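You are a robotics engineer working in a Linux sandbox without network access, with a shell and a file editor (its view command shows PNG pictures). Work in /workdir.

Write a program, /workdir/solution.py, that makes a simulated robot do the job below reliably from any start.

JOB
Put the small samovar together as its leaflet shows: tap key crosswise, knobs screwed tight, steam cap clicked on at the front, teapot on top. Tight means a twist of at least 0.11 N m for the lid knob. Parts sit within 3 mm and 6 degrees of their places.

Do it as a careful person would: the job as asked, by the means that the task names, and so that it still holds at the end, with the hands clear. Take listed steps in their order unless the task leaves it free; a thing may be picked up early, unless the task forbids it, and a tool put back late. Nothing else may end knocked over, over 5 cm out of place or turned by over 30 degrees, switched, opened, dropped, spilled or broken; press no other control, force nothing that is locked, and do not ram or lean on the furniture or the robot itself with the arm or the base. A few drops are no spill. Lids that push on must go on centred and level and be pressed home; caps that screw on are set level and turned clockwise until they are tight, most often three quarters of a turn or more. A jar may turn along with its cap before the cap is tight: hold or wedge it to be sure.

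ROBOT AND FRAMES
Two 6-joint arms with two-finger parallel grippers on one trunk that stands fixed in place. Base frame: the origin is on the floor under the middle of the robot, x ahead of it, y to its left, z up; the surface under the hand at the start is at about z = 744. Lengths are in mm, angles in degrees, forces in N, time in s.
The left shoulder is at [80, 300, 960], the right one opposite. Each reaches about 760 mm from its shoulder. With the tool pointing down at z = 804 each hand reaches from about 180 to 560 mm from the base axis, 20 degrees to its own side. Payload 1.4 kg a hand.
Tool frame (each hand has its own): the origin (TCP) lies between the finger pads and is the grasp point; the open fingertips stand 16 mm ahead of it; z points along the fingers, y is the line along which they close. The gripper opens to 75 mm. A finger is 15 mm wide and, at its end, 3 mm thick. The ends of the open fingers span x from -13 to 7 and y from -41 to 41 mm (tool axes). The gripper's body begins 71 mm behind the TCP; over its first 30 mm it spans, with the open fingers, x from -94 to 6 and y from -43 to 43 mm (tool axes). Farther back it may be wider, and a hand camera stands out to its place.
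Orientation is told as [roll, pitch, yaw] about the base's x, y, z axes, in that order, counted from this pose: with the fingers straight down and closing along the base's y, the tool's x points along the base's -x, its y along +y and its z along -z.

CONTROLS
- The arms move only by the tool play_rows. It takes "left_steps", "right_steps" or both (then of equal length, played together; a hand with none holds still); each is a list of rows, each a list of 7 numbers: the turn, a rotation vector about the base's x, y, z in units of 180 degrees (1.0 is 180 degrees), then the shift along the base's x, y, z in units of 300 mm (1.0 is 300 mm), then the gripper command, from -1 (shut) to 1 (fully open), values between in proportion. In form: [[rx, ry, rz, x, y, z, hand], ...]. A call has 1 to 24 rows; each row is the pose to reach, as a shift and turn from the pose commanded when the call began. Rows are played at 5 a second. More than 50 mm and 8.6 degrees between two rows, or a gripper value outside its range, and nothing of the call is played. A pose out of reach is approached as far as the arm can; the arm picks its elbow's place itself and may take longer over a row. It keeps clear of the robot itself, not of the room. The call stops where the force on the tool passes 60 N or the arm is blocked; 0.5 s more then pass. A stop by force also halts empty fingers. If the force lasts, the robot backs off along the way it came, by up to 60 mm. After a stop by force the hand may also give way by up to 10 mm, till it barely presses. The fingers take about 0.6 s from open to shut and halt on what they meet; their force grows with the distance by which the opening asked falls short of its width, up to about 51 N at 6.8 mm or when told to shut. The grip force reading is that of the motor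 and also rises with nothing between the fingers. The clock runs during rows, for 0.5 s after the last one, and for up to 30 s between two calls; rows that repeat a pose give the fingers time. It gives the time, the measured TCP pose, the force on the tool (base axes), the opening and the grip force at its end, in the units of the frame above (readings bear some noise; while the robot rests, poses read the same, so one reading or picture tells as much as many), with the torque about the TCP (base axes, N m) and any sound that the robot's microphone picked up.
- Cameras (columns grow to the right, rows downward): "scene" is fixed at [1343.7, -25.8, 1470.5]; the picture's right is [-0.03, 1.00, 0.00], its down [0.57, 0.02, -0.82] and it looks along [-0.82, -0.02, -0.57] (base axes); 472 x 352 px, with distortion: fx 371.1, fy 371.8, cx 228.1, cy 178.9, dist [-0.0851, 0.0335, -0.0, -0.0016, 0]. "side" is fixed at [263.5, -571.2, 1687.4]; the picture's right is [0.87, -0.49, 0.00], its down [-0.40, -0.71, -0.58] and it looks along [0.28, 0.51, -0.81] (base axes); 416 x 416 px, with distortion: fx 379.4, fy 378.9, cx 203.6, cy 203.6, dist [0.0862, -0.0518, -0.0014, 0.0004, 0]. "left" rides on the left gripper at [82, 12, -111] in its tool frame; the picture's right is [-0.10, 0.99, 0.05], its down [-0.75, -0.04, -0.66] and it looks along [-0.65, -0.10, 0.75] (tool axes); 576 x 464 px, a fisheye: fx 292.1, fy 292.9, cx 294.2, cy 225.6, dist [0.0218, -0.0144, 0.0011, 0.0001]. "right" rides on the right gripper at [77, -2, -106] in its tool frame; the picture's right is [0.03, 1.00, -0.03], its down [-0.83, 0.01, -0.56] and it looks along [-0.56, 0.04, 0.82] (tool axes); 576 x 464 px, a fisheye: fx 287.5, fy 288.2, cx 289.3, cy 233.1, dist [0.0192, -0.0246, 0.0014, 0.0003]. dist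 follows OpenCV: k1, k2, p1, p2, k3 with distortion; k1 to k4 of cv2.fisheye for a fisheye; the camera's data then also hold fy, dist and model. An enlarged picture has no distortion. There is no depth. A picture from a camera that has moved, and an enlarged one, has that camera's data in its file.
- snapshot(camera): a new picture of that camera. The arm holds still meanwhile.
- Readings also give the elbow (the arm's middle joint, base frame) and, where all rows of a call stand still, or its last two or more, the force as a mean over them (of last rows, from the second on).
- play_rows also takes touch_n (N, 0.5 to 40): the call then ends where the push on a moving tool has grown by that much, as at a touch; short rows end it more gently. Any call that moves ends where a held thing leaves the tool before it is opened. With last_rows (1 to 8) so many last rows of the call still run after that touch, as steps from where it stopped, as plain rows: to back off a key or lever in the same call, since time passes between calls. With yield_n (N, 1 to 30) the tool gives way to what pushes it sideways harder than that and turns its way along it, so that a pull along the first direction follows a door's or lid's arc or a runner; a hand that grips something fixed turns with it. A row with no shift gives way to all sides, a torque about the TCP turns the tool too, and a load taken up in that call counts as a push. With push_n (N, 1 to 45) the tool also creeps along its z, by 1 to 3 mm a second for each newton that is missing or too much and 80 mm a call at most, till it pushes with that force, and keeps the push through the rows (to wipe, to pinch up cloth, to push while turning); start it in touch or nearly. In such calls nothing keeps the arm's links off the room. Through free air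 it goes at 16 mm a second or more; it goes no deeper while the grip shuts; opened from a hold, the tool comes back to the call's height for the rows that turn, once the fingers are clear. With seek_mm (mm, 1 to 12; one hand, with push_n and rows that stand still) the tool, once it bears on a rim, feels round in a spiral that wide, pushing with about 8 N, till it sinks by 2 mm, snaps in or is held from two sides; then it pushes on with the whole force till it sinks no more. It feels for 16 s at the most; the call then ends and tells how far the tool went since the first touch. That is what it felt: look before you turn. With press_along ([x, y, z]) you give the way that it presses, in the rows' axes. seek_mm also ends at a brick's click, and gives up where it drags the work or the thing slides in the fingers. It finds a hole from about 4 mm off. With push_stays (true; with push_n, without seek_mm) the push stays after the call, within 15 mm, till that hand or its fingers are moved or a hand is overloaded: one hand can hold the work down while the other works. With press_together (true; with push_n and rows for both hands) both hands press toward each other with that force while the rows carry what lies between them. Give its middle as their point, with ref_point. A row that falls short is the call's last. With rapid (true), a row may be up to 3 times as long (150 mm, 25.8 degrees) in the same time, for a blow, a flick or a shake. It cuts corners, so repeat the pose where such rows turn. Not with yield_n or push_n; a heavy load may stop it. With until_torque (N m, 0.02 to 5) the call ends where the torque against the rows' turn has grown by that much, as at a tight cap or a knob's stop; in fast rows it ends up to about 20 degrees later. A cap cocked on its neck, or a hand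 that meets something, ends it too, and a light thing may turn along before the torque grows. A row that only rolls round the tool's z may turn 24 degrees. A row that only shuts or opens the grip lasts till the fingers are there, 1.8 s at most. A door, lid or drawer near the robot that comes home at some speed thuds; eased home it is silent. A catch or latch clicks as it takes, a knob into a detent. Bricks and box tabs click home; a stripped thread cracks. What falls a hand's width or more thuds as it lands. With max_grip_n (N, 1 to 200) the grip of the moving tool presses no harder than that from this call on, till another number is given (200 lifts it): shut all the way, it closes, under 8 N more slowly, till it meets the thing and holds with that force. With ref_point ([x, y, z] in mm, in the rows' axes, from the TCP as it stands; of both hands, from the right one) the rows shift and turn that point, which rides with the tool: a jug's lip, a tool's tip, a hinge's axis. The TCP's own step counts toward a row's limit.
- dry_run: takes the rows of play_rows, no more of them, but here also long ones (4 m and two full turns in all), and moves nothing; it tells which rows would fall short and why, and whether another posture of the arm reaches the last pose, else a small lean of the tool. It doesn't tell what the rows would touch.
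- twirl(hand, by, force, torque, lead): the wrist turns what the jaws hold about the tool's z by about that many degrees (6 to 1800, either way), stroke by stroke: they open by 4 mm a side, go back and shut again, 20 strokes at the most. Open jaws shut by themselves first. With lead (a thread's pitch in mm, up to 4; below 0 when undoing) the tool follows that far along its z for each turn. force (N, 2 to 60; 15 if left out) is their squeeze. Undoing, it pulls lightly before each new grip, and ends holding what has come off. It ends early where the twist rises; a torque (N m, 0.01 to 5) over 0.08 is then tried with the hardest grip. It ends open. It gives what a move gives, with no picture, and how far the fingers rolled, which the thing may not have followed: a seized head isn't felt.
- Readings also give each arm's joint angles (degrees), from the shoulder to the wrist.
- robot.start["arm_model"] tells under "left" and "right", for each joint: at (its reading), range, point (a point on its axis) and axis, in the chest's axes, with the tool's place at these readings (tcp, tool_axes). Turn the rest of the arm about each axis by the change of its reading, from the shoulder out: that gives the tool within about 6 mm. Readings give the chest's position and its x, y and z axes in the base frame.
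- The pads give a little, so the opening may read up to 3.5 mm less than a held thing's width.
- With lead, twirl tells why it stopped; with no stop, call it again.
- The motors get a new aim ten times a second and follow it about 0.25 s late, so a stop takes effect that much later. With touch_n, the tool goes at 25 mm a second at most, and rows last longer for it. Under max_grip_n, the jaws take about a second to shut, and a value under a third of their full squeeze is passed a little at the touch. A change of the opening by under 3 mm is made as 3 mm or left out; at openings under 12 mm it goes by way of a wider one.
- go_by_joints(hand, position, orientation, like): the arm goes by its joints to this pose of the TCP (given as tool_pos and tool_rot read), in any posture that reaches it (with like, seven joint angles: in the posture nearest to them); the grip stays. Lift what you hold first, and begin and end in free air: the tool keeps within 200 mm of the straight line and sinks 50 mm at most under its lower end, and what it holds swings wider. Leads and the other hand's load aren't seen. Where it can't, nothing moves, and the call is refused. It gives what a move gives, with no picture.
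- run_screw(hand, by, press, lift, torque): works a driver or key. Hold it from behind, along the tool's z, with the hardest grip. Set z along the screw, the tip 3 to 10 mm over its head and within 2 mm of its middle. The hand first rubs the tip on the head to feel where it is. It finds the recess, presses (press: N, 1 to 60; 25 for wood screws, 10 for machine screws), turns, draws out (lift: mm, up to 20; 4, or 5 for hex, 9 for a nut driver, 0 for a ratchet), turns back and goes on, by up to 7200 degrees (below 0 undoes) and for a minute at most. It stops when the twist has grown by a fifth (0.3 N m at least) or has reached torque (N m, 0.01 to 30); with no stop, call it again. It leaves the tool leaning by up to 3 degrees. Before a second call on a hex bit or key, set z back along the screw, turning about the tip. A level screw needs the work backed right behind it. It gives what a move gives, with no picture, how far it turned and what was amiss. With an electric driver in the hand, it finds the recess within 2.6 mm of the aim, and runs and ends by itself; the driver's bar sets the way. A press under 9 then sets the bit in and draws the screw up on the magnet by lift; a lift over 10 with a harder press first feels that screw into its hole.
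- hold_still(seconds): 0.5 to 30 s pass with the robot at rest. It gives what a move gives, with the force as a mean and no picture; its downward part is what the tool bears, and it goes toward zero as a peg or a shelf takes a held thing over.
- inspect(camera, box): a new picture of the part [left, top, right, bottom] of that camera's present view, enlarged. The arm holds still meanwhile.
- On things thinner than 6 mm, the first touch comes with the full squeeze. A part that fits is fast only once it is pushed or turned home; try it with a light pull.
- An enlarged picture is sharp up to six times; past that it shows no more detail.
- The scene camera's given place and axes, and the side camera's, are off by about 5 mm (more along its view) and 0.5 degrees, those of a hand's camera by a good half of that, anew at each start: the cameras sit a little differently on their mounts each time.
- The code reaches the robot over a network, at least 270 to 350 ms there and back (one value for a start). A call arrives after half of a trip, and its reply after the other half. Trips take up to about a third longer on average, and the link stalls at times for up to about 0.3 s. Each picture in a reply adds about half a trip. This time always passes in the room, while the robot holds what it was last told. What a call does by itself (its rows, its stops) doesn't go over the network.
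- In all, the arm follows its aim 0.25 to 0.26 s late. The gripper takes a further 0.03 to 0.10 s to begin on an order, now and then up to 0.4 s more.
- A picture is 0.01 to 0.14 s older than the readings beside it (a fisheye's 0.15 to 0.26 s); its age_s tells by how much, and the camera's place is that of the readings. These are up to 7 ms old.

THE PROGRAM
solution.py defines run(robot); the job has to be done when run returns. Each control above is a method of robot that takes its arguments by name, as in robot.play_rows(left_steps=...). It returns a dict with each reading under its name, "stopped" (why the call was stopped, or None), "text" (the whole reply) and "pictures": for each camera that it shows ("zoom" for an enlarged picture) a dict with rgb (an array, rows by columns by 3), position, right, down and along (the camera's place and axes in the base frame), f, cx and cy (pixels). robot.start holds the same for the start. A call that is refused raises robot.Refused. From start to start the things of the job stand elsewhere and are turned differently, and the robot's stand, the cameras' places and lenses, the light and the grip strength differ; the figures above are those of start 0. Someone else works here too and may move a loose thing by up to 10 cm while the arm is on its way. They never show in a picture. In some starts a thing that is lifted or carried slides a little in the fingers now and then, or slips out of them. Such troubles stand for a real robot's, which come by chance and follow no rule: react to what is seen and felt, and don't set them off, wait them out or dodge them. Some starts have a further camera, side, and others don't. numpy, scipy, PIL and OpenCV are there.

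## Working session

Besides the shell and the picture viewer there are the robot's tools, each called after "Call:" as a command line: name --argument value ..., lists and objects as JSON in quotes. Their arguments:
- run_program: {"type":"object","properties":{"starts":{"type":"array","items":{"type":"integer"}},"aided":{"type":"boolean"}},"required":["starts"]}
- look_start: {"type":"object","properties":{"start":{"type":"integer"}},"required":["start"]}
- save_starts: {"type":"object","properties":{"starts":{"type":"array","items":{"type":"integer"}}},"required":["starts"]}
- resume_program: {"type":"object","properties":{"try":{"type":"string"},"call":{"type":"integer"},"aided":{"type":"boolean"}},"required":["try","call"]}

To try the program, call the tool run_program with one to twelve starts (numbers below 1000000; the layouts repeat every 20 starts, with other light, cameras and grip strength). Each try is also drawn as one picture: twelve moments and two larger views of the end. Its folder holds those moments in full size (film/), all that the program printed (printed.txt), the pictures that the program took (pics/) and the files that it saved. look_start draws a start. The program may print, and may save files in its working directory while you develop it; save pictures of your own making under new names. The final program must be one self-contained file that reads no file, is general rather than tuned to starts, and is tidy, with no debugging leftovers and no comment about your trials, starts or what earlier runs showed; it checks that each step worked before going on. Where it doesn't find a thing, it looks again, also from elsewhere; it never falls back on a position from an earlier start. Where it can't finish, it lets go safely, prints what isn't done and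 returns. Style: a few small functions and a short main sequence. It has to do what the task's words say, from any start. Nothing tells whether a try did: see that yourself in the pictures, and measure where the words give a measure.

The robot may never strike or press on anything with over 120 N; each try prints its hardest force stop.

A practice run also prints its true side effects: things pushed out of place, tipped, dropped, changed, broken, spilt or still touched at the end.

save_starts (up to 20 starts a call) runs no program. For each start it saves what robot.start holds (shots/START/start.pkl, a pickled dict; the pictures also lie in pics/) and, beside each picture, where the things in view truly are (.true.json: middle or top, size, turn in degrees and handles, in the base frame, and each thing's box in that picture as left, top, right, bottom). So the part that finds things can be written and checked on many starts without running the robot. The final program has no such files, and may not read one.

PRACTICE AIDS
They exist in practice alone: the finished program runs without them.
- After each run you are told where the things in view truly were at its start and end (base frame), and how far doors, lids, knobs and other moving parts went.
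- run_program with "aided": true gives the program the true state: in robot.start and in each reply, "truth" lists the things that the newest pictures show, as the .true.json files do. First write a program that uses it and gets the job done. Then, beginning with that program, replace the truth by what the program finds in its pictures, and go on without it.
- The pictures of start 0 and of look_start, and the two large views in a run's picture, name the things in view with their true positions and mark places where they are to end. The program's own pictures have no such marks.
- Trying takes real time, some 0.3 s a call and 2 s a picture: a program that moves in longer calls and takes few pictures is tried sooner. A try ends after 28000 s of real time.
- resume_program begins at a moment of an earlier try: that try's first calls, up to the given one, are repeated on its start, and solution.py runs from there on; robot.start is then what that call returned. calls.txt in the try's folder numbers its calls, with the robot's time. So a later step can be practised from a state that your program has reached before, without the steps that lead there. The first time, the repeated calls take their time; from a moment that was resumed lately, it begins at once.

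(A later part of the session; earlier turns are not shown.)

View /tmp/o.jpg

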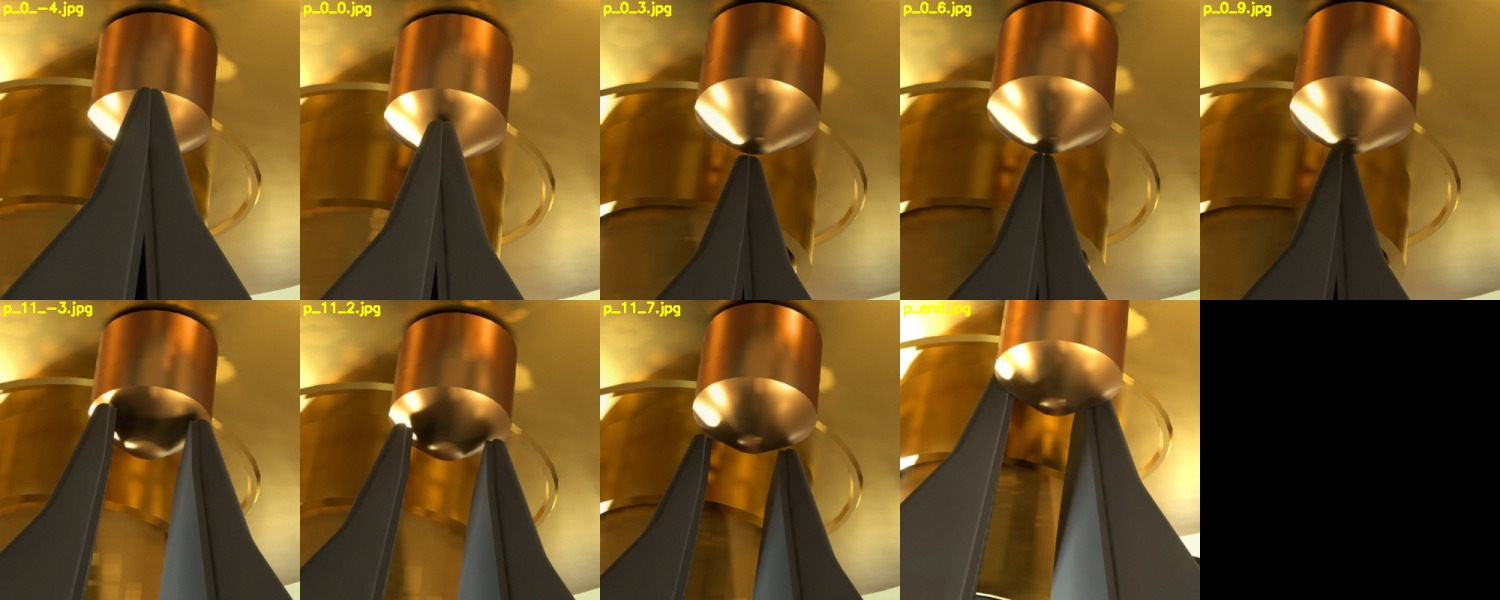

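```bash
cd /workdir && ls && wc -l src/* dev/*.py tools/* && cat tools/build.sh && cat src/a_geometry.py src/b_dev.py
```

```text
dev
pics
runs
shots
solution.py
src
start0
tools
   255 src/a_geometry.py
    12 src/b_dev.py
   287 src/c_vision.py
   218 src/d_arm.py
   145 src/e_world.py
   217 src/f_plan.py
   187 src/g_sight.py
   362 src/h_steps.py
    67 dev/bundle.py
    16 dev/cal2.py
    30 dev/calib.py
     4 dev/core.py
     4 dev/ed.py
    19 dev/geo.py
   112 dev/lib.py
   104 dev/models.py
    23 dev/proxy.py
     1 dev/r1.py
    20 dev/r2.py
    43 dev/replay.py
   139 dev/rig.py
    34 dev/t_find.py
    37 dev/t_plan.py
    30 dev/t_slack.py
    30 dev/t_stiff.py
    16 dev/t_survey.py
    16 dev/truth.py
    26 dev/vis.py
     5 tools/build.sh
    11 tools/fits.py
    12 tools/mont.py
    14 tools/steps.py
  2496 total
#!/bin/bash
# usage: build.sh [dev tail file]
cd /workdir
cat src/a_geometry.py src/b_dev.py src/c_vision.py src/d_arm.py $(ls src/[e-z]_*.py 2>/dev/null) "$@" > solution.py
python -c "import solution"
"""Puts the small samovar together in the order of its leaflet.

Every part is a simple solid model. Its outline is fitted to enlarged pictures of the hands' cameras, which tells where
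the part lies from the fingers, whatever the motors read. Lengths are in mm, angles in degrees, poses are 4 x 4 matrices.
"""
import contextlib
import copy
import heapq
import itertools
from functools import cached_property, lru_cache

import cv2
import numpy as np
from scipy.spatial import ConvexHull
from scipy.spatial.transform import Rotation

UP = np.array([0.0, 0.0, 1.0])
HANDS = ("left", "right")
norm = np.linalg.norm


class Trouble(Exception):
    """A step has not worked."""


# ---------------------------------------------------------------- poses

def rot(vector):
    return Rotation.from_rotvec(np.radians(vector)).as_matrix()


def rotvec(R):
    return np.degrees(Rotation.from_matrix(R[:3, :3]).as_rotvec())


def pose(R=np.eye(3), at=(0, 0, 0)):
    T = np.eye(4)
    T[:3, :3], T[:3, 3] = R, at
    return T


def shift(x=0.0, y=0.0, z=0.0):
    return pose(at=(x, y, z))


def spin(angle):
    return pose(rot(angle * UP))


def about(point, vector):
    """The turn by a rotation vector about a point."""
    R = rot(vector)
    return pose(R, point - R @ point)


def inv(T):
    return pose(T[:3, :3].T, -T[:3, :3].T @ T[:3, 3])


def apply(T, points):
    return np.asarray(points, float) @ T[:3, :3].T + T[:3, 3]


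def unit(v):
    return v / (norm(v, axis=-1, keepdims=True) + 1e-12)


def wrap(angle, period=360):
    return (angle + period / 2) % period - period / 2


def heading(v):
    return np.degrees(np.arctan2(v[1], v[0]))


def angle_between(a, b):
    return np.degrees(np.arctan2(norm(np.cross(a, b)), np.dot(a, b)))


def swing(a, b):
    """The least rotation that takes direction a to direction b."""
    return rot(unit(np.cross(a, b)) * angle_between(a, b))


def moved(T, step):
    """T shifted by step[:3] and turned about its own origin by step[3:], both in the outer axes."""
    return pose(rot(step[3:]) @ T[:3, :3], T[:3, 3] + step[:3])


def raised(T, height):
    return shift(z=height) @ T


def gap(A, B):
    """The step that moves pose A to pose B."""
    return np.r_[B[:3, 3] - A[:3, 3], rotvec(B[:3, :3] @ A[:3, :3].T)]


# ---------------------------------------------------------------- solids
# A solid has a bounding ball, a signed distance and edges. An edge is a row of: its two ends, the normals of its two
# faces, whether it is convex and whether it is a crease.

class Lathe:
    """A profile of (radius, height), running anticlockwise, turned about an axis.

    A third number in a corner says whether the corner shows as a line; without it, sharp corners do.
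    """

    def __init__(self, profile, at=(0, 0, 0), axis=UP, sides=40):
        self.corners, self.sides = profile, sides
        self.profile = np.array([c[:2] for c in profile], float)
        self.frame = pose(swing(UP, unit(np.array(axis, float))), at)
        self.low, self.high = self.profile[:, 1].min(), self.profile[:, 1].max()
        self.centre = apply(self.frame, (self.low + self.high) / 2 * UP)
        self.radius = np.hypot(self.profile[:, 0].max(), (self.high - self.low) / 2)

    @cached_property
    def edges(self):
        def ring(radius, height, offset=0.0):
            a = (np.arange(self.sides) + offset) * 2 * np.pi / self.sides
            return np.c_[radius * np.cos(a), radius * np.sin(a), np.full(self.sides, height)]

        def add(a, b, n1, n2, convex, crease):
            R = self.frame[:3, :3]
            rows.append(np.c_[apply(self.frame, a), apply(self.frame, b), n1 @ R.T, n2 @ R.T,
                              np.tile([convex, crease], (self.sides, 1))])

        rows, ahead = [], np.roll(self.profile, -1, 0)
        along = unit(ahead - self.profile)
        for i, corner in enumerate(self.corners):
            (r0, z0), (r1, z1) = along[i - 1], along[i]
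            if corner[0] > 0:
                crease = corner[2] if len(corner) > 2 else r0 * r1 + z0 * z1 < 0.9
                add(ring(*corner[:2]), ring(*corner[:2], 1), ring(z0, -r0, 0.5), ring(z1, -r1, 0.5),
                    r0 * z1 - z0 * r1 > -1e-6, crease)
            if z1 > 0.05:
                add(ring(*corner[:2]), ring(*ahead[i]), ring(z1, -r1, -0.5), ring(z1, -r1, 0.5), True, False)
        return np.vstack(rows)

    @cached_property
    def field(self):
        size = np.ceil([4 * (self.high - self.low) + 240, 4 * self.profile[:, 0].max() + 120]).astype(int)
        mask = np.zeros(size, np.uint8)
        cv2.fillPoly(mask, [np.round(64 * (self.profile - [0, self.low - 30])).astype(np.int32)], 1, shift=4)
        return (cv2.distanceTransform(1 - mask, cv2.DIST_L2, 5) - np.maximum(
            cv2.distanceTransform(mask, cv2.DIST_L2, 5) - 1, 0)) / 4

    def distance(self, points):
        q = apply(inv(self.frame), points)
        row, column = 4 * (q[..., 2] - self.low + 30) + 0.5, 4 * np.hypot(q[..., 0], q[..., 1]) + 0.5
        i, k = np.clip(row, 0, self.field.shape[0] - 1), np.minimum(column, self.field.shape[1] - 1)
        return self.field[i.astype(int), k.astype(int)] + np.maximum(abs(row - i), column - k) / 4


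class Hull:
    """The convex solid round some points."""

    def __init__(self, points):
        points = np.array(points, float)
        hull = ConvexHull(points)
        self.planes = np.unique(hull.equations.round(5), axis=0)
        self.centre = (points.min(0) + points.max(0)) / 2
        self.radius = norm(points - self.centre, axis=1).max()
        normal = hull.equations[:, :3]
        self.edges = np.array([
            np.r_[points[np.delete(hull.simplices[i], k)].ravel(), normal[i], normal[j], 1, normal[i] @ normal[j] < 0.9]
            for i, around in enumerate(hull.neighbors) for k, j in enumerate(around)
            if i < j and normal[i] @ normal[j] < 0.9999])

    def distance(self, points):
        return (points @ self.planes[:, :3].T + self.planes[:, 3]).max(-1)


class Placed:
    """A solid at another pose."""

    def __init__(self, solid, T):
        self.solid, self.back, self.centre, self.radius = solid, inv(T), apply(T, solid.centre), solid.radius
        a, b, first, second, flags = np.split(solid.edges, [3, 6, 9, 12], axis=1)
        self.edges = np.c_[apply(T, a), apply(T, b), first @ T[:3, :3].T, second @ T[:3, :3].T, flags]

    def distance(self, points):
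        return self.solid.distance(apply(self.back, points))


def box(xs, ys, zs):
    return Hull(list(itertools.product(xs, ys, zs)))


def rod(a, b, radius, end_radius=None, ends=1):
    """A round bar from a to b; ends tells whether its ends show as lines."""
    length = norm(np.subtract(b, a))
    profile = [(0, 0), (radius, 0, ends), (end_radius or radius, length, ends), (0, length)]
    return Lathe(profile, a, np.subtract(b, a), 24)


def tube(points):
    """A bent bar through points of (x, y, z, radius)."""
    return [rod(a[:3], b[:3], a[3], b[3], 0) for a, b in zip(points, points[1:])]


class Shape:
    """A thing made of solids.

    Its marks are the solids that show how an otherwise round thing is turned. Its bulk only takes up room.
    """

    def __init__(self, *solids, marks=(), bulk=()):
        self.solids, self.plain, self.marked = [*solids, *marks, *bulk], solids, marks
        self.edges = np.vstack([s.edges for s in (*solids, *marks)])
        self.core = Shape(*solids, bulk=bulk) if marks else self
        self.marks = Shape(*marks, bulk=(*solids, *bulk)) if marks else None
        corners = np.vstack([self.edges[:, :3], self.edges[:, 3:6]])
        self.centre = (corners.min(0) + corners.max(0)) / 2
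        self.corners = corners[ConvexHull(corners).vertices]
        self.radius = norm(self.corners - self.centre, axis=1).max()

    @cached_property
    def balls(self):
        """Rows of (x, y, z, radius) that fill the thing."""
        step = self.radius / 4.5
        grid = self.centre + step * np.array(list(itertools.product(range(-5, 6), repeat=3)))
        depth = self.distance(grid)
        return np.c_[grid, 0.6 * step - np.maximum(depth, 0)][depth < 0.55 * step]

    @cached_property
    def skin(self):
        """Some points spread through the thing's material."""
        points = self.centre + self.radius * np.random.default_rng(0).uniform(-1, 1, (20000, 3))
        return points[self.distance(points) < 0][:80]

    def distance(self, points, reach=30.0):
        """The distance of each point from the thing, up to reach."""
        result = np.full(len(points), float(reach))
        for solid in self.solids:
            near = norm(points - solid.centre, axis=1) < solid.radius + reach
            if near.any():
                result[near] = np.minimum(result[near], solid.distance(points[near]))
        return result

    def hides(self, points, eye):
        """Which of the points the thing hides from the eye."""
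        hidden = np.zeros(len(points), bool)
        way, length = unit(eye - points), norm(eye - points, axis=1)
        for solid in self.solids:
            middle = ((solid.centre - points) * way).sum(1)
            half = solid.radius ** 2 - ((solid.centre - points) ** 2).sum(1) + middle ** 2
            half = np.sqrt(np.maximum(half, 0))
            first, last = np.maximum(middle - half, 0), np.minimum(middle + half, length)
            test = np.flatnonzero((last > first) & ~hidden)
            if len(test):
                steps = np.linspace(0, 1, int(np.clip(solid.radius, 12, 48))) ** 1.4
                depth = first[test, None] + (last - first)[test, None] * steps
                hidden[test] = solid.distance(points[test, None] + depth[..., None] * way[test, None]).min(1) < -0.4
        return hidden


import sys; sys.path.insert(0, '/workdir/dev')
import models as M
from functools import lru_cache
PAR = M.params()
SH = {n: M.build(n, PAR[n]) for n in PAR if n != 'fingers'}
@lru_cache(None)
def fingers(opening): return M.build('fingers', PAR['fingers'], opening)
BODY, KEY, LID, KNOB, CAP, CROWN, POT, POT_LID, BOARD = (SH[n] for n in 'body key lid knob cap crown pot potlid board'.split())
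RING_BOARD = M.build('board', PAR['board'], 1)
RING = Shape(RING_BOARD.solids[-1])
```

```bash
cd /workdir && cat src/d_arm.py src/e_world.py
```

```text
# ---------------------------------------------------------------- arms

DOWN = np.diag([-1.0, 1.0, -1.0])
LIMITS = np.array([[-148, -88, 24, -88, 2, -118], [173, 118, 175, 88, 178, 118]])
UPPER_ARM, FOREARM, WRIST, HAND_LENGTH, HAND_OFFSET = 264.0, 252.2, 74.0, 166.3, 44.0
STIFFNESS = np.radians([80, 80, 80, 10, 10, 10]) * 1000  # N mm per degree
QUIVER = np.array([0.35, 0.85, -0.85, -1.1, 0.5, 0.4])  # degrees that shake each joint free of its friction
WIDE_OPEN = 75.0
FINGERTIP = np.array([3.5, 0, 15.5])  # the corner that is lowest when the fingers lean forward


def aimed(bearing, lean, at=(0, 0, 0)):
    """A tool pose with level jaws, whose fingers point down and lean forward by lean toward a bearing."""
    return pose(rot(bearing * UP) @ rot([0, -lean, 0]) @ DOWN, at)


def posture(base, T):
    """For tool poses T of the arm at base: the degrees left to the nearest joint limit, the places of the elbow and
    the wrist's two hinges, and the axes of the wrist's three joints."""
    x, z = T[..., :3, 0], T[..., :3, 2]
    hinge = T[..., :3, 3] - HAND_OFFSET * x - HAND_LENGTH * z - base
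    out = unit(hinge * [1, 1, 0])
    across = np.cross(UP, out)
    pitch = np.arctan2(-z[..., 2], (z * out).sum(-1))
    ahead = out * np.cos(pitch)[..., None] - UP * np.sin(pitch)[..., None]
    wrist = hinge - WRIST * ahead
    r, h = (wrist * out).sum(-1) - 20, wrist[..., 2]
    bend = np.arccos(np.clip((r * r + h * h - UPPER_ARM ** 2 - FOREARM ** 2) / (2 * UPPER_ARM * FOREARM), -1, 1))
    lift = np.arctan2(h, r) + np.arctan2(FOREARM * np.sin(bend), UPPER_ARM + FOREARM * np.cos(bend))
    elbow = out * (20 + UPPER_ARM * np.cos(lift))[..., None] + UP * (UPPER_ARM * np.sin(lift))[..., None]
    pin = np.cross(across, ahead)
    roll = np.arctan2((np.cross(pin, x) * z).sum(-1), (pin * x).sum(-1))
    swivel = np.arctan2(out[..., 1], out[..., 0]) * -np.sign(base[1])
    sway = np.arcsin(np.clip((z * across).sum(-1), -1, 1))
    joints = np.degrees(np.stack([swivel, -lift, bend, pitch + lift - bend, sway, roll], -1)) + [0, 90, 13.8, -13.8, 90, 0]
    room = np.minimum((joints - LIMITS[0]) * [1, 1, 0.5, 1, 1, 1], LIMITS[1] - joints).min(-1)
    return room, base + np.stack([elbow, wrist, hinge], -2), np.stack([across, pin, z], -1)


def joint_axes(base, T):
    """A point on each joint's axis, and the axes, from the shoulder out."""
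    _, (elbow, wrist, hinge), axes = posture(base, T)
    across, pin, z = axes.T
    points = [base, base + 20 * np.cross(across, UP), elbow, wrist, hinge, hinge]
    return np.array(points), np.array([UP, across, across, across, pin, z])


def bent(base, T, angles):
    """A tool pose after the joints have turned on by some angles."""
    for point, axis, angle in reversed(list(zip(*joint_axes(base, T), angles))):
        T = about(point, angle * axis) @ T
    return T


def yielding(base, T, point, force):
    """By how many degrees the soft joints give way when the tool exerts a force at a point."""
    points, axes = joint_axes(base, T)
    return (np.cross(point - points, force) * axes).sum(1) / STIFFNESS


def glide(poses, base, length=8.0, angle=2.0):
    """Closely spaced poses through the given ones. The tool turns about the upright as the arm's joints allow."""
    path = [poses[0]]
    for A, B in zip(poses, poses[1:]):
        middle = heading(A[:3, 3] + B[:3, 3] - 2 * base)
        turn = wrap(heading(B[:, 1]) - 90 - middle) - wrap(heading(A[:, 1]) - 90 - middle)
        rest = rotvec(rot(-turn * UP) @ B[:3, :3] @ A[:3, :3].T)
        count = int(max(norm(B[:3, 3] - A[:3, 3]) / length, np.hypot(turn, norm(rest)) / angle)) + 1
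        share = np.arange(1, count + 1)[:, None] / count
        stretch = np.tile(np.eye(4), (count, 1, 1))
        stretch[:, :3, :3] = rot(share * turn * UP) @ rot(share * rest) @ A[:3, :3]
        stretch[:, :3, 3] = A[:3, 3] + share * (B[:3, 3] - A[:3, 3])
        path += list(stretch)


class Arm:
    """One arm with its camera. Its pose is the motors' reading, put right by what its pictures have shown."""

    def __init__(self, robot, hand):
        self.robot, self.hand = robot, hand
        self.side = 1 if hand == "left" else -1
        self.shoulder = np.array([60.0, 300.0 * self.side, 960.0])
        self.offset, self.slack, self.doubt = np.zeros(3), np.zeros(6), np.diag([0, 0.8, 0.8, 2.5, 2, 2.5]) ** 2
        self.held, self.hold, self.width, self.grip, self.knows_errors = None, None, 0.0, WIDE_OPEN, False
        self.take_in(robot.start)
        self.aim, self.sag, self.push, self.heard = self.read, np.zeros(6), np.zeros(3), ""
        self.lens = Lens(robot.snapshot(camera=hand)["pictures"][hand])
        self.mount = self.told_mount = inv(self.read) @ self.lens.pose
        self.finger_match = 0.15
        self.find_fingers()

    def find_fingers(self):
        """Puts the camera's place on the hand right by where it sees the fingers."""
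        picture = self.look(self.pose[:3, 3], 58)
        (shape, T), = picture.blockers
        picture.blockers = []
        fit = fit_near(picture, shape, [T], 10, [3, 3, 3, 0.2, 0.2, 0.2], grain=0.015)
        if fit.match > self.finger_match:
            self.mount, self.finger_match = inv(fit.pose) @ T @ self.mount, fit.match

    def take_in(self, reply):
        turn = Rotation.from_euler("xyz", reply[f"{self.hand}_tool_rot"], degrees=True).as_matrix()
        self.read = pose(turn @ DOWN, reply[f"{self.hand}_tool_pos"])
        self.opening, self.reply = reply[f"{self.hand}_opening"], reply

    @property
    def base(self):
        return self.shoulder + self.offset

    @property
    def pose(self):
        return shift(*self.offset) @ bent(self.shoulder, self.read, self.slack)

    def aim_for(self, T, push):
        """The pose to command, so that the soft joints bring the tool to T, bear the held thing and push with a force."""
        point, force = apply(T, FINGERTIP), push
        if self.held:
            point, force = (T @ self.hold)[:3, 3], push + self.held.weight * UP * (not self.held.seated)
        return moved(shift(*-self.offset) @ bent(self.base, T, yielding(self.base, T, point, force) - self.slack), self.sag)

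    @property
    def twist(self):
        """The torque (N m) against a clockwise turn about the upright."""
        return self.reply[f"{self.hand}_moment"][2]

    def learn_level(self, up, spread):
        """Learns the joints' errors from a direction that was seen and is known to be the upright."""
        axes, before = joint_axes(self.shoulder, self.read)[1].T[:2], self.pose
        self.doubt = self.doubt + np.diag([0, 0, 0, 0.02, 0.02, 0.02])
        error, weight = rotvec(swing(up, UP))[:2], np.linalg.inv(axes @ self.doubt @ axes.T + spread)
        if error @ weight @ error < 12:
            gain = self.doubt @ axes.T @ weight
            self.slack, self.doubt = self.slack + gain @ error, self.doubt - gain @ axes @ self.doubt
            self.offset = self.offset - gap(before, self.pose)[:3]

    def play(self, aims, **options):
        """Commands poses, one to a row."""
        steps = np.array([gap(self.aim, T) for T in aims])
        rows = np.c_[steps[:, 3:] / 180, steps[:, :3] / 300, np.full(len(aims), 2 * self.grip / WIDE_OPEN - 1)]
        self.take_in(self.robot.play_rows(**{f"{self.hand}_steps": rows.tolist()}, **options))
        self.aim, self.push = (self.read, np.zeros(3)) if self.reply["stopped"] else (aims[-1], self.push)
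        self.heard += "".join(line for line in self.reply["text"].splitlines() if line.startswith("heard"))
        if self.held and self.opening < 0.4 * self.width:
            self.held.lose(self.pose[:3, 3])
            self.held = None
            raise Trouble("it has slipped out of the fingers")
        if self.reply["stopped"]:
            raise Trouble(f"the {self.hand} arm was stopped ({self.reply['stopped']})")

    def rows(self, path, pace, push=np.zeros(3)):
        """The aims that take up a push and lead along a path by up to pace mm a row, with a gentle start and end."""
        ramp, self.push = np.linspace(self.push, push, int(norm(push - self.push) / 2) + 1)[1:], push
        aims = [self.aim] + [self.aim_for(path[0], force) for force in ramp] + [self.aim_for(T, push) for T in path]
        sizes = [gap(A, B) for A, B in zip(aims, aims[1:])]
        way = np.r_[0, np.cumsum([max(norm(s[:3]) / pace, norm(s[3:]) / min(pace, 7.5), 1e-6) for s in sizes])]
        speeds = np.ones(int(way[-1]) + 2)
        speeds[[0, -1]] = 0.5
        marks = np.interp(np.cumsum(speeds) / speeds.sum() * way[-1], way, np.arange(len(way)))
        return [moved(aims[k], sizes[k] * (m - k)) for m in marks for k in [min(int(m), len(sizes) - 1)]]

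    def follow(self, path, pace):
        rows = self.rows(path, pace)
        for first in range(0, len(rows), 22):
            self.play(rows[first:first + 22])

    def move(self, T):
        self.follow(glide([self.pose, T], self.base), 9)

    def creep(self, *path, push=np.zeros(3)):
        """Moves slowly along a short path. A fading quiver of the joints brings the tool to rest in spite of their friction."""
        rows = self.rows(path, 5, push)
        rows += [rows[-1]] * 13
        rows = [bent(self.shoulder, T, QUIVER * (-1) ** k * min(k / 15, 1)) for k, T in enumerate(rows[::-1])][::-1]
        for last in range((len(rows) - 1) % 24 + 1, len(rows) + 1, 24):
            self.play(rows[max(last - 24, 0):last])

    def ease(self):
        """Takes back any push."""
        self.follow([self.pose], 7)

    def settle(self, T, within=0.7):
        """Moves to a pose close by and learns by how much the soft joints fall short. Tells whether the way was free."""
        before = self.sag
        for _ in range(5):
            self.creep(T)
            error = gap(self.pose, T)
            if norm(error[:2]) < within and abs(error[2]) < 1.3 * within and norm(error[3:]) < within:
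                break
            self.sag = self.sag + error * (0.9 if norm(error[:3]) > 2 else 0.6)
            if norm(self.sag[:3]) > 14:
                self.sag = before
                self.ease()
                return False
        return True

    def lower(self, T):
        """Lowers the tool to a pose in short steps, till it is held up. Gives the height that is left."""
        height = gap(T, self.pose)[2]
        while height > -12 and gap(T, self.pose)[2] < height + 3:
            height -= 4.5
            self.creep(raised(T, height))
        return gap(T, self.pose)[2]

    def set_grip(self, opening, **options):
        before, self.grip = self.grip, float(np.clip(opening, 0, WIDE_OPEN))
        if options or self.grip != before:
            self.play([self.aim], **options)

    def look(self, point, radius):
        """An enlarged picture of a ball, which knows where the camera and the fingers are."""
        picture = enlarge(self.robot, self.hand, self.lens, apply(inv(self.pose @ self.mount), point), radius)
        self.read = picture.pose @ inv(self.told_mount)
        picture.pose = self.pose @ self.mount
        picture.blockers = [(fingers(round(self.opening)), self.pose)]
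        return picture


# ---------------------------------------------------------------- things and where they are

BOARD_TOP = 9.0
TINTS = {"brass": lambda r, g, b: b < 0.62 * r,
         "dark": lambda r, g, b: (g < 125) & (b > 0.55 * r) & (b < 1.35 * r + 8),
         "white": lambda r, g, b: (g > 70) & (b > 0.55 * r) & (b < 1.3 * r),
         "blue": lambda r, g, b: (b > 1.1 * r + 8) & (b > g)}


class Thing:
    """A thing on the table.

    period: the turn after which it looks the same, 0 if it is round; tilts: the ways it may lie; home: where to look
    first; grips: (height on its axis, width, turns about the axis) at which it may be taken; parent and seat: its place
    in the finished samovar; depth: how far it sinks into that place.
    """

    def __init__(self, name, shape, tint, period=0, tilts=(0,), home=None, grips=(), parent=None, seat=None, depth=0.0):
        self.name, self.shape, self.tint, self.period, self.tilts, self.home = name, shape, tint, period, tilts, home
        self.grips, self.parent, self.seat, self.depth = grips, parent, seat, depth
        self.pose, self.seated, self.done, self.sure = None, False, False, False
        self.last_near, self.not_at, self.failures, self.turned = [], [], 0, 0
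        self.squeeze, self.rest, self.weight, self.turn_tolerance = 30.0, 0.0, 0.15, 3.5
        self.pad_depths = (9, 13) if len(tilts) > 1 else (9,)

    @property
    def centre(self):
        return apply(self.pose, self.shape.centre)

    @property
    def goal(self):
        return self.parent.pose @ self.seat

    def lose(self, place):
        """Notes that it has gone missing near a place."""
        self.pose, self.seated, self.sure, self.last_near = None, False, False, [place]

    def resting(self, tilt, turn, place):
        """Its pose when it lies on a surface with its middle over a place."""
        R = rot(turn * UP) @ rot([tilt, 0, 0])
        middle = R @ self.shape.core.centre
        return pose(R, place - np.r_[middle[:2], (self.shape.corners @ R[2]).min() * (tilt > 0)])


class Bench:
    """The robot, the table's height and all things on the table."""

    def __init__(self, robot):
        self.robot, self.level, self.rng = robot, 744.0, np.random.default_rng(0)
        self.arms = [Arm(robot, hand) for hand in HANDS]
        self.fixed = {name: Lens(data) for name, data in robot.start["pictures"].items() if name not in HANDS}
        self.views = {}
        round_about = np.arange(0, 360, 10)
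        self.body = Thing("samovar", BODY, "brass", 360)
        left, right = self.boards = [Thing("lid board", RING_BOARD, "blue", 360), Thing("teapot board", BOARD, "blue", 180)]
        self.key = Thing("tap key", KEY, "brass", 180, (0, 100), left, [(43, 6, (0, 180)), (43, 33, (90, 270))],
                         self.body, shift(0, -102.1, 65.6), 20)
        self.lid = Thing("lid", LID, "brass", 360, (0,), left, [(25.5, 49, round_about)], self.body, shift(z=PAR['lid']['seat']), 54)
        self.knobs = [Thing(f"lid knob {k + 1}", KNOB, "dark", 0, (0, 90), left, [(24, 22.6, round_about)],
                            self.lid, shift(x, 0, 13), 10) for k, x in enumerate((-52.6, 52.6))]
        self.cap = Thing("steam cap", CAP, "brass", 0, (0, 90), right, [(11.5, 18.7, round_about)],
                         self.lid, shift(0, -48, 13), 8)
        self.crown = Thing("crown", CROWN, "brass", 0, (0,), right, [(36, 72, round_about)], self.lid, shift(z=31), 23)
        self.pot = Thing("teapot", POT, "white", 360, (0,), right, [(59, 46, round_about)], self.lid, shift(z=62), 7)
        self.pot_lid = Thing("teapot lid", POT_LID, "white", 0, (0, 127), right, [(26, 14.8, round_about)],
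                             self.pot, shift(z=53), 7)
        for small in (*self.knobs, self.cap):
            small.squeeze, small.rest = 200.0, 3.75
        self.lid.weight, self.crown.weight, self.pot.weight = 1.7, 0.5, 0.9
        self.lid.turn_tolerance = 2.2
        self.parts = [self.key, self.lid, *self.knobs, self.cap, self.crown, self.pot, self.pot_lid]

    def holder(self, thing):
        return next((arm for arm in self.arms if arm.held is thing), None)

    def standing(self, but=()):
        """The things whose places are known and that no hand holds."""
        return [t for t in (self.body, *self.boards, *self.parts)
                if t.pose is not None and t not in but and not self.holder(t)]

    def obstacles(self, but=(), with_boards=True):
        """Shapes and poses of all that the arms keep clear of."""
        found = [(t.shape, t.pose) for t in self.standing(but) if with_boards or t not in self.boards]
        if not with_boards and self.boards[0].pose is not None:
            found.append((RING, self.boards[0].pose))
        return found + [(TRUNK, np.eye(4))]

    def free_places(self, thing, count=5):
        """Points on a board or on the table near a thing that are far from all other things and from the boards' edges."""
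        grid = thing.centre + [(x, y, 0) for x in range(-120, 121, 15) for y in range(-120, 121, 15)]
        grid[:, 2] = [self.floor(p) for p in grid]
        flat = [all(self.floor(p + step) == p[2] for step in 24 * np.r_[np.eye(3), -np.eye(3)]) for p in grid]
        grid = grid[np.array(flat) & (grid[:, 0] > 270)]
        space = np.min([shape.distance(apply(inv(T), grid + 15 * UP), 60)
                        for shape, T in self.obstacles([thing], with_boards=False)], 0)
        merit, places = np.minimum(space, 60) - 0.15 * norm(grid - thing.centre, axis=1), []
        for point in grid[np.argsort(-merit)]:
            if len(places) < count and all(norm(point - p) > 45 for p in places):
                places.append(point)
        return places

    def floor(self, point):
        """The height of the board or table under a point."""
        on_board = any((abs(apply(inv(b.pose), [*point[:2], self.level])[:2]) < [105, 135]).all()
                       for b in self.boards if b.pose is not None)
        return self.level + BOARD_TOP * on_board

    def grounded(self, thing, T, eye):
        """A pose moved along the line of sight till the thing rests on what is under it."""
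        line = apply(T, thing.shape.centre) - eye
        drop = self.floor(eye + line) - apply(T, thing.shape.corners)[:, 2].min()
        return shift(*(line * drop / line[2])) @ T if thing.grips else T

    def update(self, thing, T):
        """Notes a thing's new pose; the parts that sit on it go along."""
        for part in self.parts:
            if part.seated and part.parent is thing:
                self.update(part, T @ inv(thing.pose) @ part.pose)
        thing.pose = T

    def stack(self, thing):
        """The other things that make up the samovar, if this one is part of it."""
        members = [self.body] + [part for part in self.parts if part.seated]
        return [t for t in self.standing([thing]) if t in members and thing in members]

    def figure(self, thing):
        """The shape of a thing with the parts that are fast on it, hidden in part by the rest of the samovar."""
        marks, bulk = list(thing.shape.marked), []
        for other in self.stack(thing):
            solids = [Placed(solid, inv(thing.pose) @ other.pose) for solid in other.shape.solids]
            (marks if other.done and other.parent is thing is self.lid else bulk).extend(solids)
        shape = Shape(*thing.shape.plain, marks=marks, bulk=bulk)
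        for whole, own in ((shape, thing.shape), (shape.core, thing.shape.core)):
            whole.centre, whole.radius = own.centre, own.radius
        return shape

    def blocked(self, picture, thing):
        """The picture, told which loose things may hide this one."""
        view = copy.copy(picture)
        view.blockers = picture.blockers + [(a.held.shape, a.pose @ a.hold) for a in self.arms if a.held not in (None, thing)]
        view.riders = len(view.blockers)
        view.blockers += [(t.shape, t.pose) for t in self.standing([thing, *self.boards, *self.stack(thing)])]
        return view
```

```bash
cd /workdir && cat src/h_steps.py
```

```text
# ---------------------------------------------------------------- handling

TIGHT = 0.11  # N m
THREAD = 1080  # about as many degrees take a knob down its stud


def parking(arm):
    return aimed(65 * arm.side, 25, [230, 630 * arm.side, 1060])


def make_way(arm):
    """Takes an arm from its starting pose up and out of the cameras' view."""
    up = aimed(heading(arm.pose[:3, 3] - arm.base), 25, [*arm.pose[:2, 3], 1060])
    arm.follow(glide([arm.pose, up, aimed(30 * arm.side, 25, [370, 480 * arm.side, 1060]), parking(arm)], arm.base), 45)


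def travel(bench, arm, goal):
    """Takes a hand to a goal by a clear way."""
    if norm(gap(arm.pose, goal)[:3]) > 100:
        arm.sag = np.zeros(6)
    arm.follow(route(bench, arm, goal), 40)


def park(bench, arm):
    if norm(gap(arm.pose, parking(arm))[:3]) > 60:
        travel(bench, arm, parking(arm))


def get_bearings(bench, arm):
    """Learns an arm's errors from a look at the samovar, before it goes near anything."""
    base = bench.body.pose[:3, 3]
    for turn in (25, -20):
        bearing = heading(base - arm.base) + turn
        travel(bench, arm, aimed(bearing, 35, base + rot(bearing * UP) @ [-120, 0, 290]))
        if arm.finger_match < 0.33:
            arm.find_fingers()
        if see(bench, arm, bench.body, 45, 180).match > FAIR:
            arm.knows_errors = True


def take_hold(arm, thing, tool, width):
    """Shuts the fingers on a thing, at a tool pose close by."""
    if not arm.settle(tool, 1.0):
        raise Trouble("the fingers have met something")
    hold = inv(arm.pose) @ thing.pose
    arm.set_grip(0, max_grip_n=thing.squeeze)
    if abs(arm.opening + 1.5 - width) > 3.5:
        arm.set_grip(width + PLAY)
        raise Trouble("the fingers have missed it")
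    arm.held, arm.hold, arm.width = thing, hold, width


def lookout(bench, place):
    """The arm and the tool pose that give the clearest view of a place on the table."""
    options, obstacles = [], bench.obstacles(with_boards=False)
    for arm in bench.arms:
        tools = np.array([aimed(heading(place - arm.base) + turn, lean, place) @ shift(-18, 0, -172)
                          for turn in range(-80, 81, 20) for lean in range(-30, 51, 10)])
        sight = place + np.linspace(0.15, 0.9, 12)[:, None] * ((tools @ arm.mount)[:, None, :3, 3] - place)
        room = np.minimum(posture(arm.base, tools)[0], clearance(bench, arm, tools, WIDE_OPEN, obstacles)[:, 0] - 15)
        merit = room + 0.3 * distance_of(sight, np.zeros(12), obstacles) - 20 * tools[:, 2, 2] - norm(place - arm.base) / 50
        options += [(m, arm, tool) for m, tool in zip(merit[room > 4], tools[room > 4])]
    return max(options, key=lambda option: option[0], default=(0, None, None))[1:]


def call_up(bench, arm):
    """Gets an arm ready for work, and the other one out of its way."""
    park(bench, bench.arms[arm is bench.arms[0]])
    if not arm.knows_errors:
        get_bearings(bench, arm)


def seek(bench, thing):
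    """Looks for a missing part with the hands' cameras, in the likeliest places first."""
    hints = [*thing.last_near, thing.home.pose[:3, 3]]
    places = [np.r_[hints[0][:2] + [x, y], bench.level] for x in range(-360, 361, 120) for y in range(-600, 601, 120)]
    places.sort(key=lambda place: min(norm((place - hint)[:2]) for hint in hints))
    for place in [p for p in places if 170 < p[0] < 720 and norm((p - bench.body.pose[:3, 3])[:2]) > 45][:14]:
        arm, tool = lookout(bench, place)
        if arm:
            call_up(bench, arm)
            travel(bench, arm, tool)
            if find_nearby(bench, arm, thing, place, 90):
                return
    raise Trouble("it is nowhere to be seen")


def make_out(bench, arm, thing, reach):
    """Finds a part with the camera of a hand that has come for it."""
    if thing.seated:
        misfit(bench, arm, thing, reach)
    elif see(bench, arm, thing, reach, 180).match < FAIR:
        if not any(find_nearby(bench, arm, thing, thing.centre, wider) for wider in (45, 120)):
            thing.not_at.append(thing.centre)
            thing.lose(thing.centre)
            raise Trouble("it is not where it was")
    thing.sure = True


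def misfit(bench, arm, thing, reach=15.0):
    """Looks at a seated part and at what it sits on. Gives the step from its seat to where it is."""
    if see(bench, arm, thing.parent, reach, 25).match < FAIR:
        raise Trouble(f"the {thing.parent.name} is not where it was")
    if see(bench, arm, thing, 6, 25, anchor=False).match < FAIR:
        if not thing.sure:
            thing.lose(thing.centre)
        thing.sure = False
        raise Trouble("it is not to be seen on its seat")
    error = gap(thing.goal, thing.pose)
    return np.r_[error[:3], wrap(error[5], thing.period) if thing.period else 0]


def vantage(tool, width):
    """The pose from which a hand looks at a thing before and after it grasps it."""
    return raised(backed_off(tool, width, 55), 15)


def approach(bench, thing, planner):
    """Brings a hand, with open fingers, just short of the grasp that a planner picks. Gives the planner's move."""
    move = planner(bench, thing)
    for reach in (25, 15, 15, 15, 15):
        arm, expected = move.arm, thing.pose
        call_up(bench, arm)
        travel(bench, arm, vantage(thing.pose @ move.grasp, move.width))
        arm.set_grip(move.width + PLAY)
        make_out(bench, arm, thing, reach)
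        if norm(gap(expected, thing.pose)) < 5:
            break
        move = planner(bench, thing)
    else:
        raise Trouble("it does not lie still")
    travel(bench, arm, backed_off(thing.pose @ move.grasp, move.width, 26))
    arm.settle(backed_off(thing.pose @ move.grasp, move.width, 22), 2.0)
    if see(bench, arm, thing).match < FAIR:
        raise Trouble("it is not to be seen from close by")
    arm.creep(backed_off(thing.pose @ move.grasp, move.width, 20))
    return move


def pick(bench, thing):
    """Takes a part up for its next move, and gives that move."""
    move = approach(bench, thing, plan)
    take_hold(move.arm, thing, thing.pose @ move.grasp, move.width)
    thing.seated = False
    move.arm.move(raised(move.arm.pose, 32))
    see_held(bench, move.arm, 6)
    return move


def placing(bench, arm, goal, rise):
    """The pose, of all that look like a goal, in which the held thing is easiest to set down."""
    goals = np.array([goal @ spin(turn) for turn in range(0, 360, arm.held.period or 5)])
    return goals[awkwardness(bench, arm, arm.held, goal, goals @ inv(arm.hold), arm.width, rise).argmin()]


def let_go(bench, arm):
    """Opens the fingers."""
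    thing, arm.held = arm.held, None
    arm.ease()
    if not thing.seated:
        thing.pose = arm.pose @ arm.hold
    arm.set_grip(arm.width + PLAY)


def release(bench, arm):
    """Lets go of the held thing and draws the hand back."""
    if arm.held:
        let_go(bench, arm)
    arm.creep(backed_off(arm.pose, arm.width, 30), vantage(arm.pose, arm.width))


def set_down(bench, arm, goal):
    """Sets the held thing down for a new grasp."""
    goal = placing(bench, arm, goal, 30)
    travel(bench, arm, raised(goal, 25) @ inv(arm.hold))
    see_held(bench, arm, 6)
    arm.settle(raised(goal, 10) @ inv(arm.hold), 1.2)
    arm.lower(goal @ inv(arm.hold))
    release(bench, arm)


def line_up(bench, arm):
    """Brings the held part just over its seat. Gives the pose that it is to have there."""
    thing = arm.held
    turn = inv(thing.goal) @ placing(bench, arm, thing.goal, thing.depth + 25)

    def over(height):
        return raised(thing.goal @ turn, thing.depth + height) @ inv(arm.hold)

    travel(bench, arm, over(30))
    for reach in (20, 5, 5, 5):
        seen = see_held(bench, arm, min(reach, 8)), see(bench, arm, thing.parent, reach, 10, (thing.goal[:3, 3] + thing.depth * UP, 35))
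        if min(fit.match for fit in seen) < FAIR:
            raise Trouble("it is not to be seen over its seat")
        in_line = reach == 5 and norm(gap(arm.pose, over(7))[:2]) < 2.5
        arm.settle(over(7), 0.7 if in_line else 1.2)
        if in_line:
            break
    return thing.goal @ turn


def insert(bench, arm):
    """Lowers the held part into its seat, as far as it goes without force, and feels round if it does not sink in."""
    thing = arm.held
    for attempt, distance in enumerate((0, 0, 1.3, 1.3, 1.3, 2.2, 2.2, 2.2, 2.2)):
        aside = shift(*(rot(137.5 * attempt * UP) @ [distance, 0, 0]))
        left = arm.lower(aside @ raised(line_up(bench, arm), thing.rest) @ inv(arm.hold))
        if left < 2.5:
            thing.pose, thing.seated = raised(thing.goal, thing.rest), True
            return
        arm.move(raised(arm.pose, max(thing.depth - thing.rest - left, 0) + 14))
    raise Trouble("it does not go into its seat")


def seat(bench, thing):
    """Takes a loose part to its seat, by way of stopovers if need be. Gives the arm that has set it there."""
    if thing.pose is None:
        seek(bench, thing)
    for _ in range(4):
        if not bench.holder(thing):
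            move = pick(bench, thing)
            if move.stopover is not None:
                set_down(bench, move.arm, move.stopover)
    arm = bench.holder(thing)
    if not arm:
        raise Trouble("no grasp suits its seat")
    insert(bench, arm)
    release(bench, arm)
    return arm


def stroke(bench, arm, sweep):
    """Turns the held knob clockwise, in short steps near the thread's end. Tells whether the twist has stayed over TIGHT."""
    knob, start = arm.held, arm.pose
    angle, excess = 0, 0.0
    while angle < sweep + 15 * (excess > 0):
        step = 4 if excess else min(30 if knob.turned < THREAD - 100 else 10, sweep - angle)
        arm.creep(*[about(knob.centre, -a * UP) @ start for a in np.linspace(angle, angle + step, 7)],
                  push=steadying(bench, knob, 12))
        angle, knob.turned, excess = angle + step, knob.turned + step, max(excess + arm.twist - TIGHT, 0)
        if excess > 0.15:
            return True
    return False


def screw_tight(bench, knob):
    """Turns a knob that sits on its stud, stroke by stroke, till it is tight. Gives the arm."""
    move = approach(bench, knob, plan_strokes)
    arm = move.arm
    for _ in range(1800 // move.sweep):
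        take_hold(arm, knob, knob.pose @ move.grasp, move.width)
        tight = stroke(bench, arm, move.sweep)
        let_go(bench, arm)
        knob.pose[2, 3] = knob.goal[2, 3] + knob.rest * max(1 - knob.turned / THREAD, 0)
        if tight:
            release(bench, arm)
            return arm
        arm.follow([about(knob.centre, angle * UP) @ arm.pose for angle in range(0, move.sweep + 1, 5)], 9)
        if see(bench, arm, knob, 6).match < FAIR:
            raise Trouble("it is not to be seen on its stud")
    raise Trouble("it does not come tight")


def press_home(bench, cap):
    """Presses the steam cap onto its vent, harder and harder till it clicks. Gives the arm."""
    move = approach(bench, cap, plan_press)
    arm = move.arm
    take_hold(arm, cap, cap.pose @ move.grasp, move.width)
    start, clicks = arm.pose, arm.clicks
    for force in range(8, 46, 6):
        arm.creep(start, push=steadying(bench, cap, force))
        if arm.clicks > clicks:
            break
    release(bench, arm)
    cap.pose = cap.goal
    return arm


def straighten(bench, thing, turn):
    """Turns a seated part about its axis. Gives the arm."""
    move = approach(bench, thing, plan_turn)
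    take_hold(move.arm, thing, thing.pose @ move.grasp, move.width)
    move.arm.settle(about(thing.pose[:3, 3], turn * UP) @ move.arm.pose, 1.0)
    bench.update(thing, thing.pose @ spin(turn))
    release(bench, move.arm)
    return move.arm


def check_seat(bench, arm, thing):
    """Makes sure that a part sits in its place, and turns it straight if need be."""
    for _ in range(3):
        *off, turn = misfit(bench, arm, thing)
        if abs(turn) < thing.turn_tolerance:
            return
        arm = straighten(bench, thing, -turn)
    raise Trouble("it does not sit straight")


def install(bench, thing):
    """Puts a part in its place, makes it fast and checks it."""
    arm = None if thing.seated else seat(bench, thing)
    if thing in bench.knobs:
        arm = screw_tight(bench, thing)
    if thing is bench.cap:
        arm = press_home(bench, thing)
    check_seat(bench, arm or approach(bench, thing, plan_turn).arm, thing)
    if thing in (bench.knobs[1], bench.cap):
        check_seat(bench, arm, bench.lid)


def withdraw(bench, arm):
    """Frees a hand from what it is at, and takes it out of the way."""
    for _ in range(3):
        with contextlib.suppress(Trouble, bench.robot.Refused):
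            if arm.held and not arm.held.seated:
                arm.move(raised(arm.pose, arm.held.depth + 15))
            elif norm(gap(arm.pose, parking(arm))[:3]) > 60:
                release(bench, arm)
            park(bench, arm)
            return


def persist(bench, thing):
    """Installs a part. After any trouble the hands withdraw, and everything is looked for anew."""
    while not thing.done:
        try:
            install(bench, thing)
            thing.done = True
        except (Trouble, bench.robot.Refused) as trouble:
            print(f"{thing.name}: {trouble}")
            thing.failures += 1
            if thing.failures > 6:
                raise
            for arm in bench.arms:
                withdraw(bench, arm)
            survey(bench)


def finish(bench):
    """Puts back what a hand still holds, takes the hands clear and tells what is not done."""
    for arm in bench.arms:
        with contextlib.suppress(Trouble, bench.robot.Refused):
            if arm.held and not arm.held.seated:
                set_down(bench, arm, arm.held.pose)
        withdraw(bench, arm)
    missing = [thing.name for thing in bench.parts if not thing.done]
    print("Not done: " + ", ".join(missing) if missing else "The samovar is put together.")


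def run(robot):
    bench = Bench(robot)
    try:
        for arm in bench.arms:
            make_way(arm)
        survey(bench)
        for thing in bench.parts:
            persist(bench, thing)
    except (Trouble, robot.Refused) as trouble:
        print(f"Giving up: {trouble}")
    finish(bench)
```

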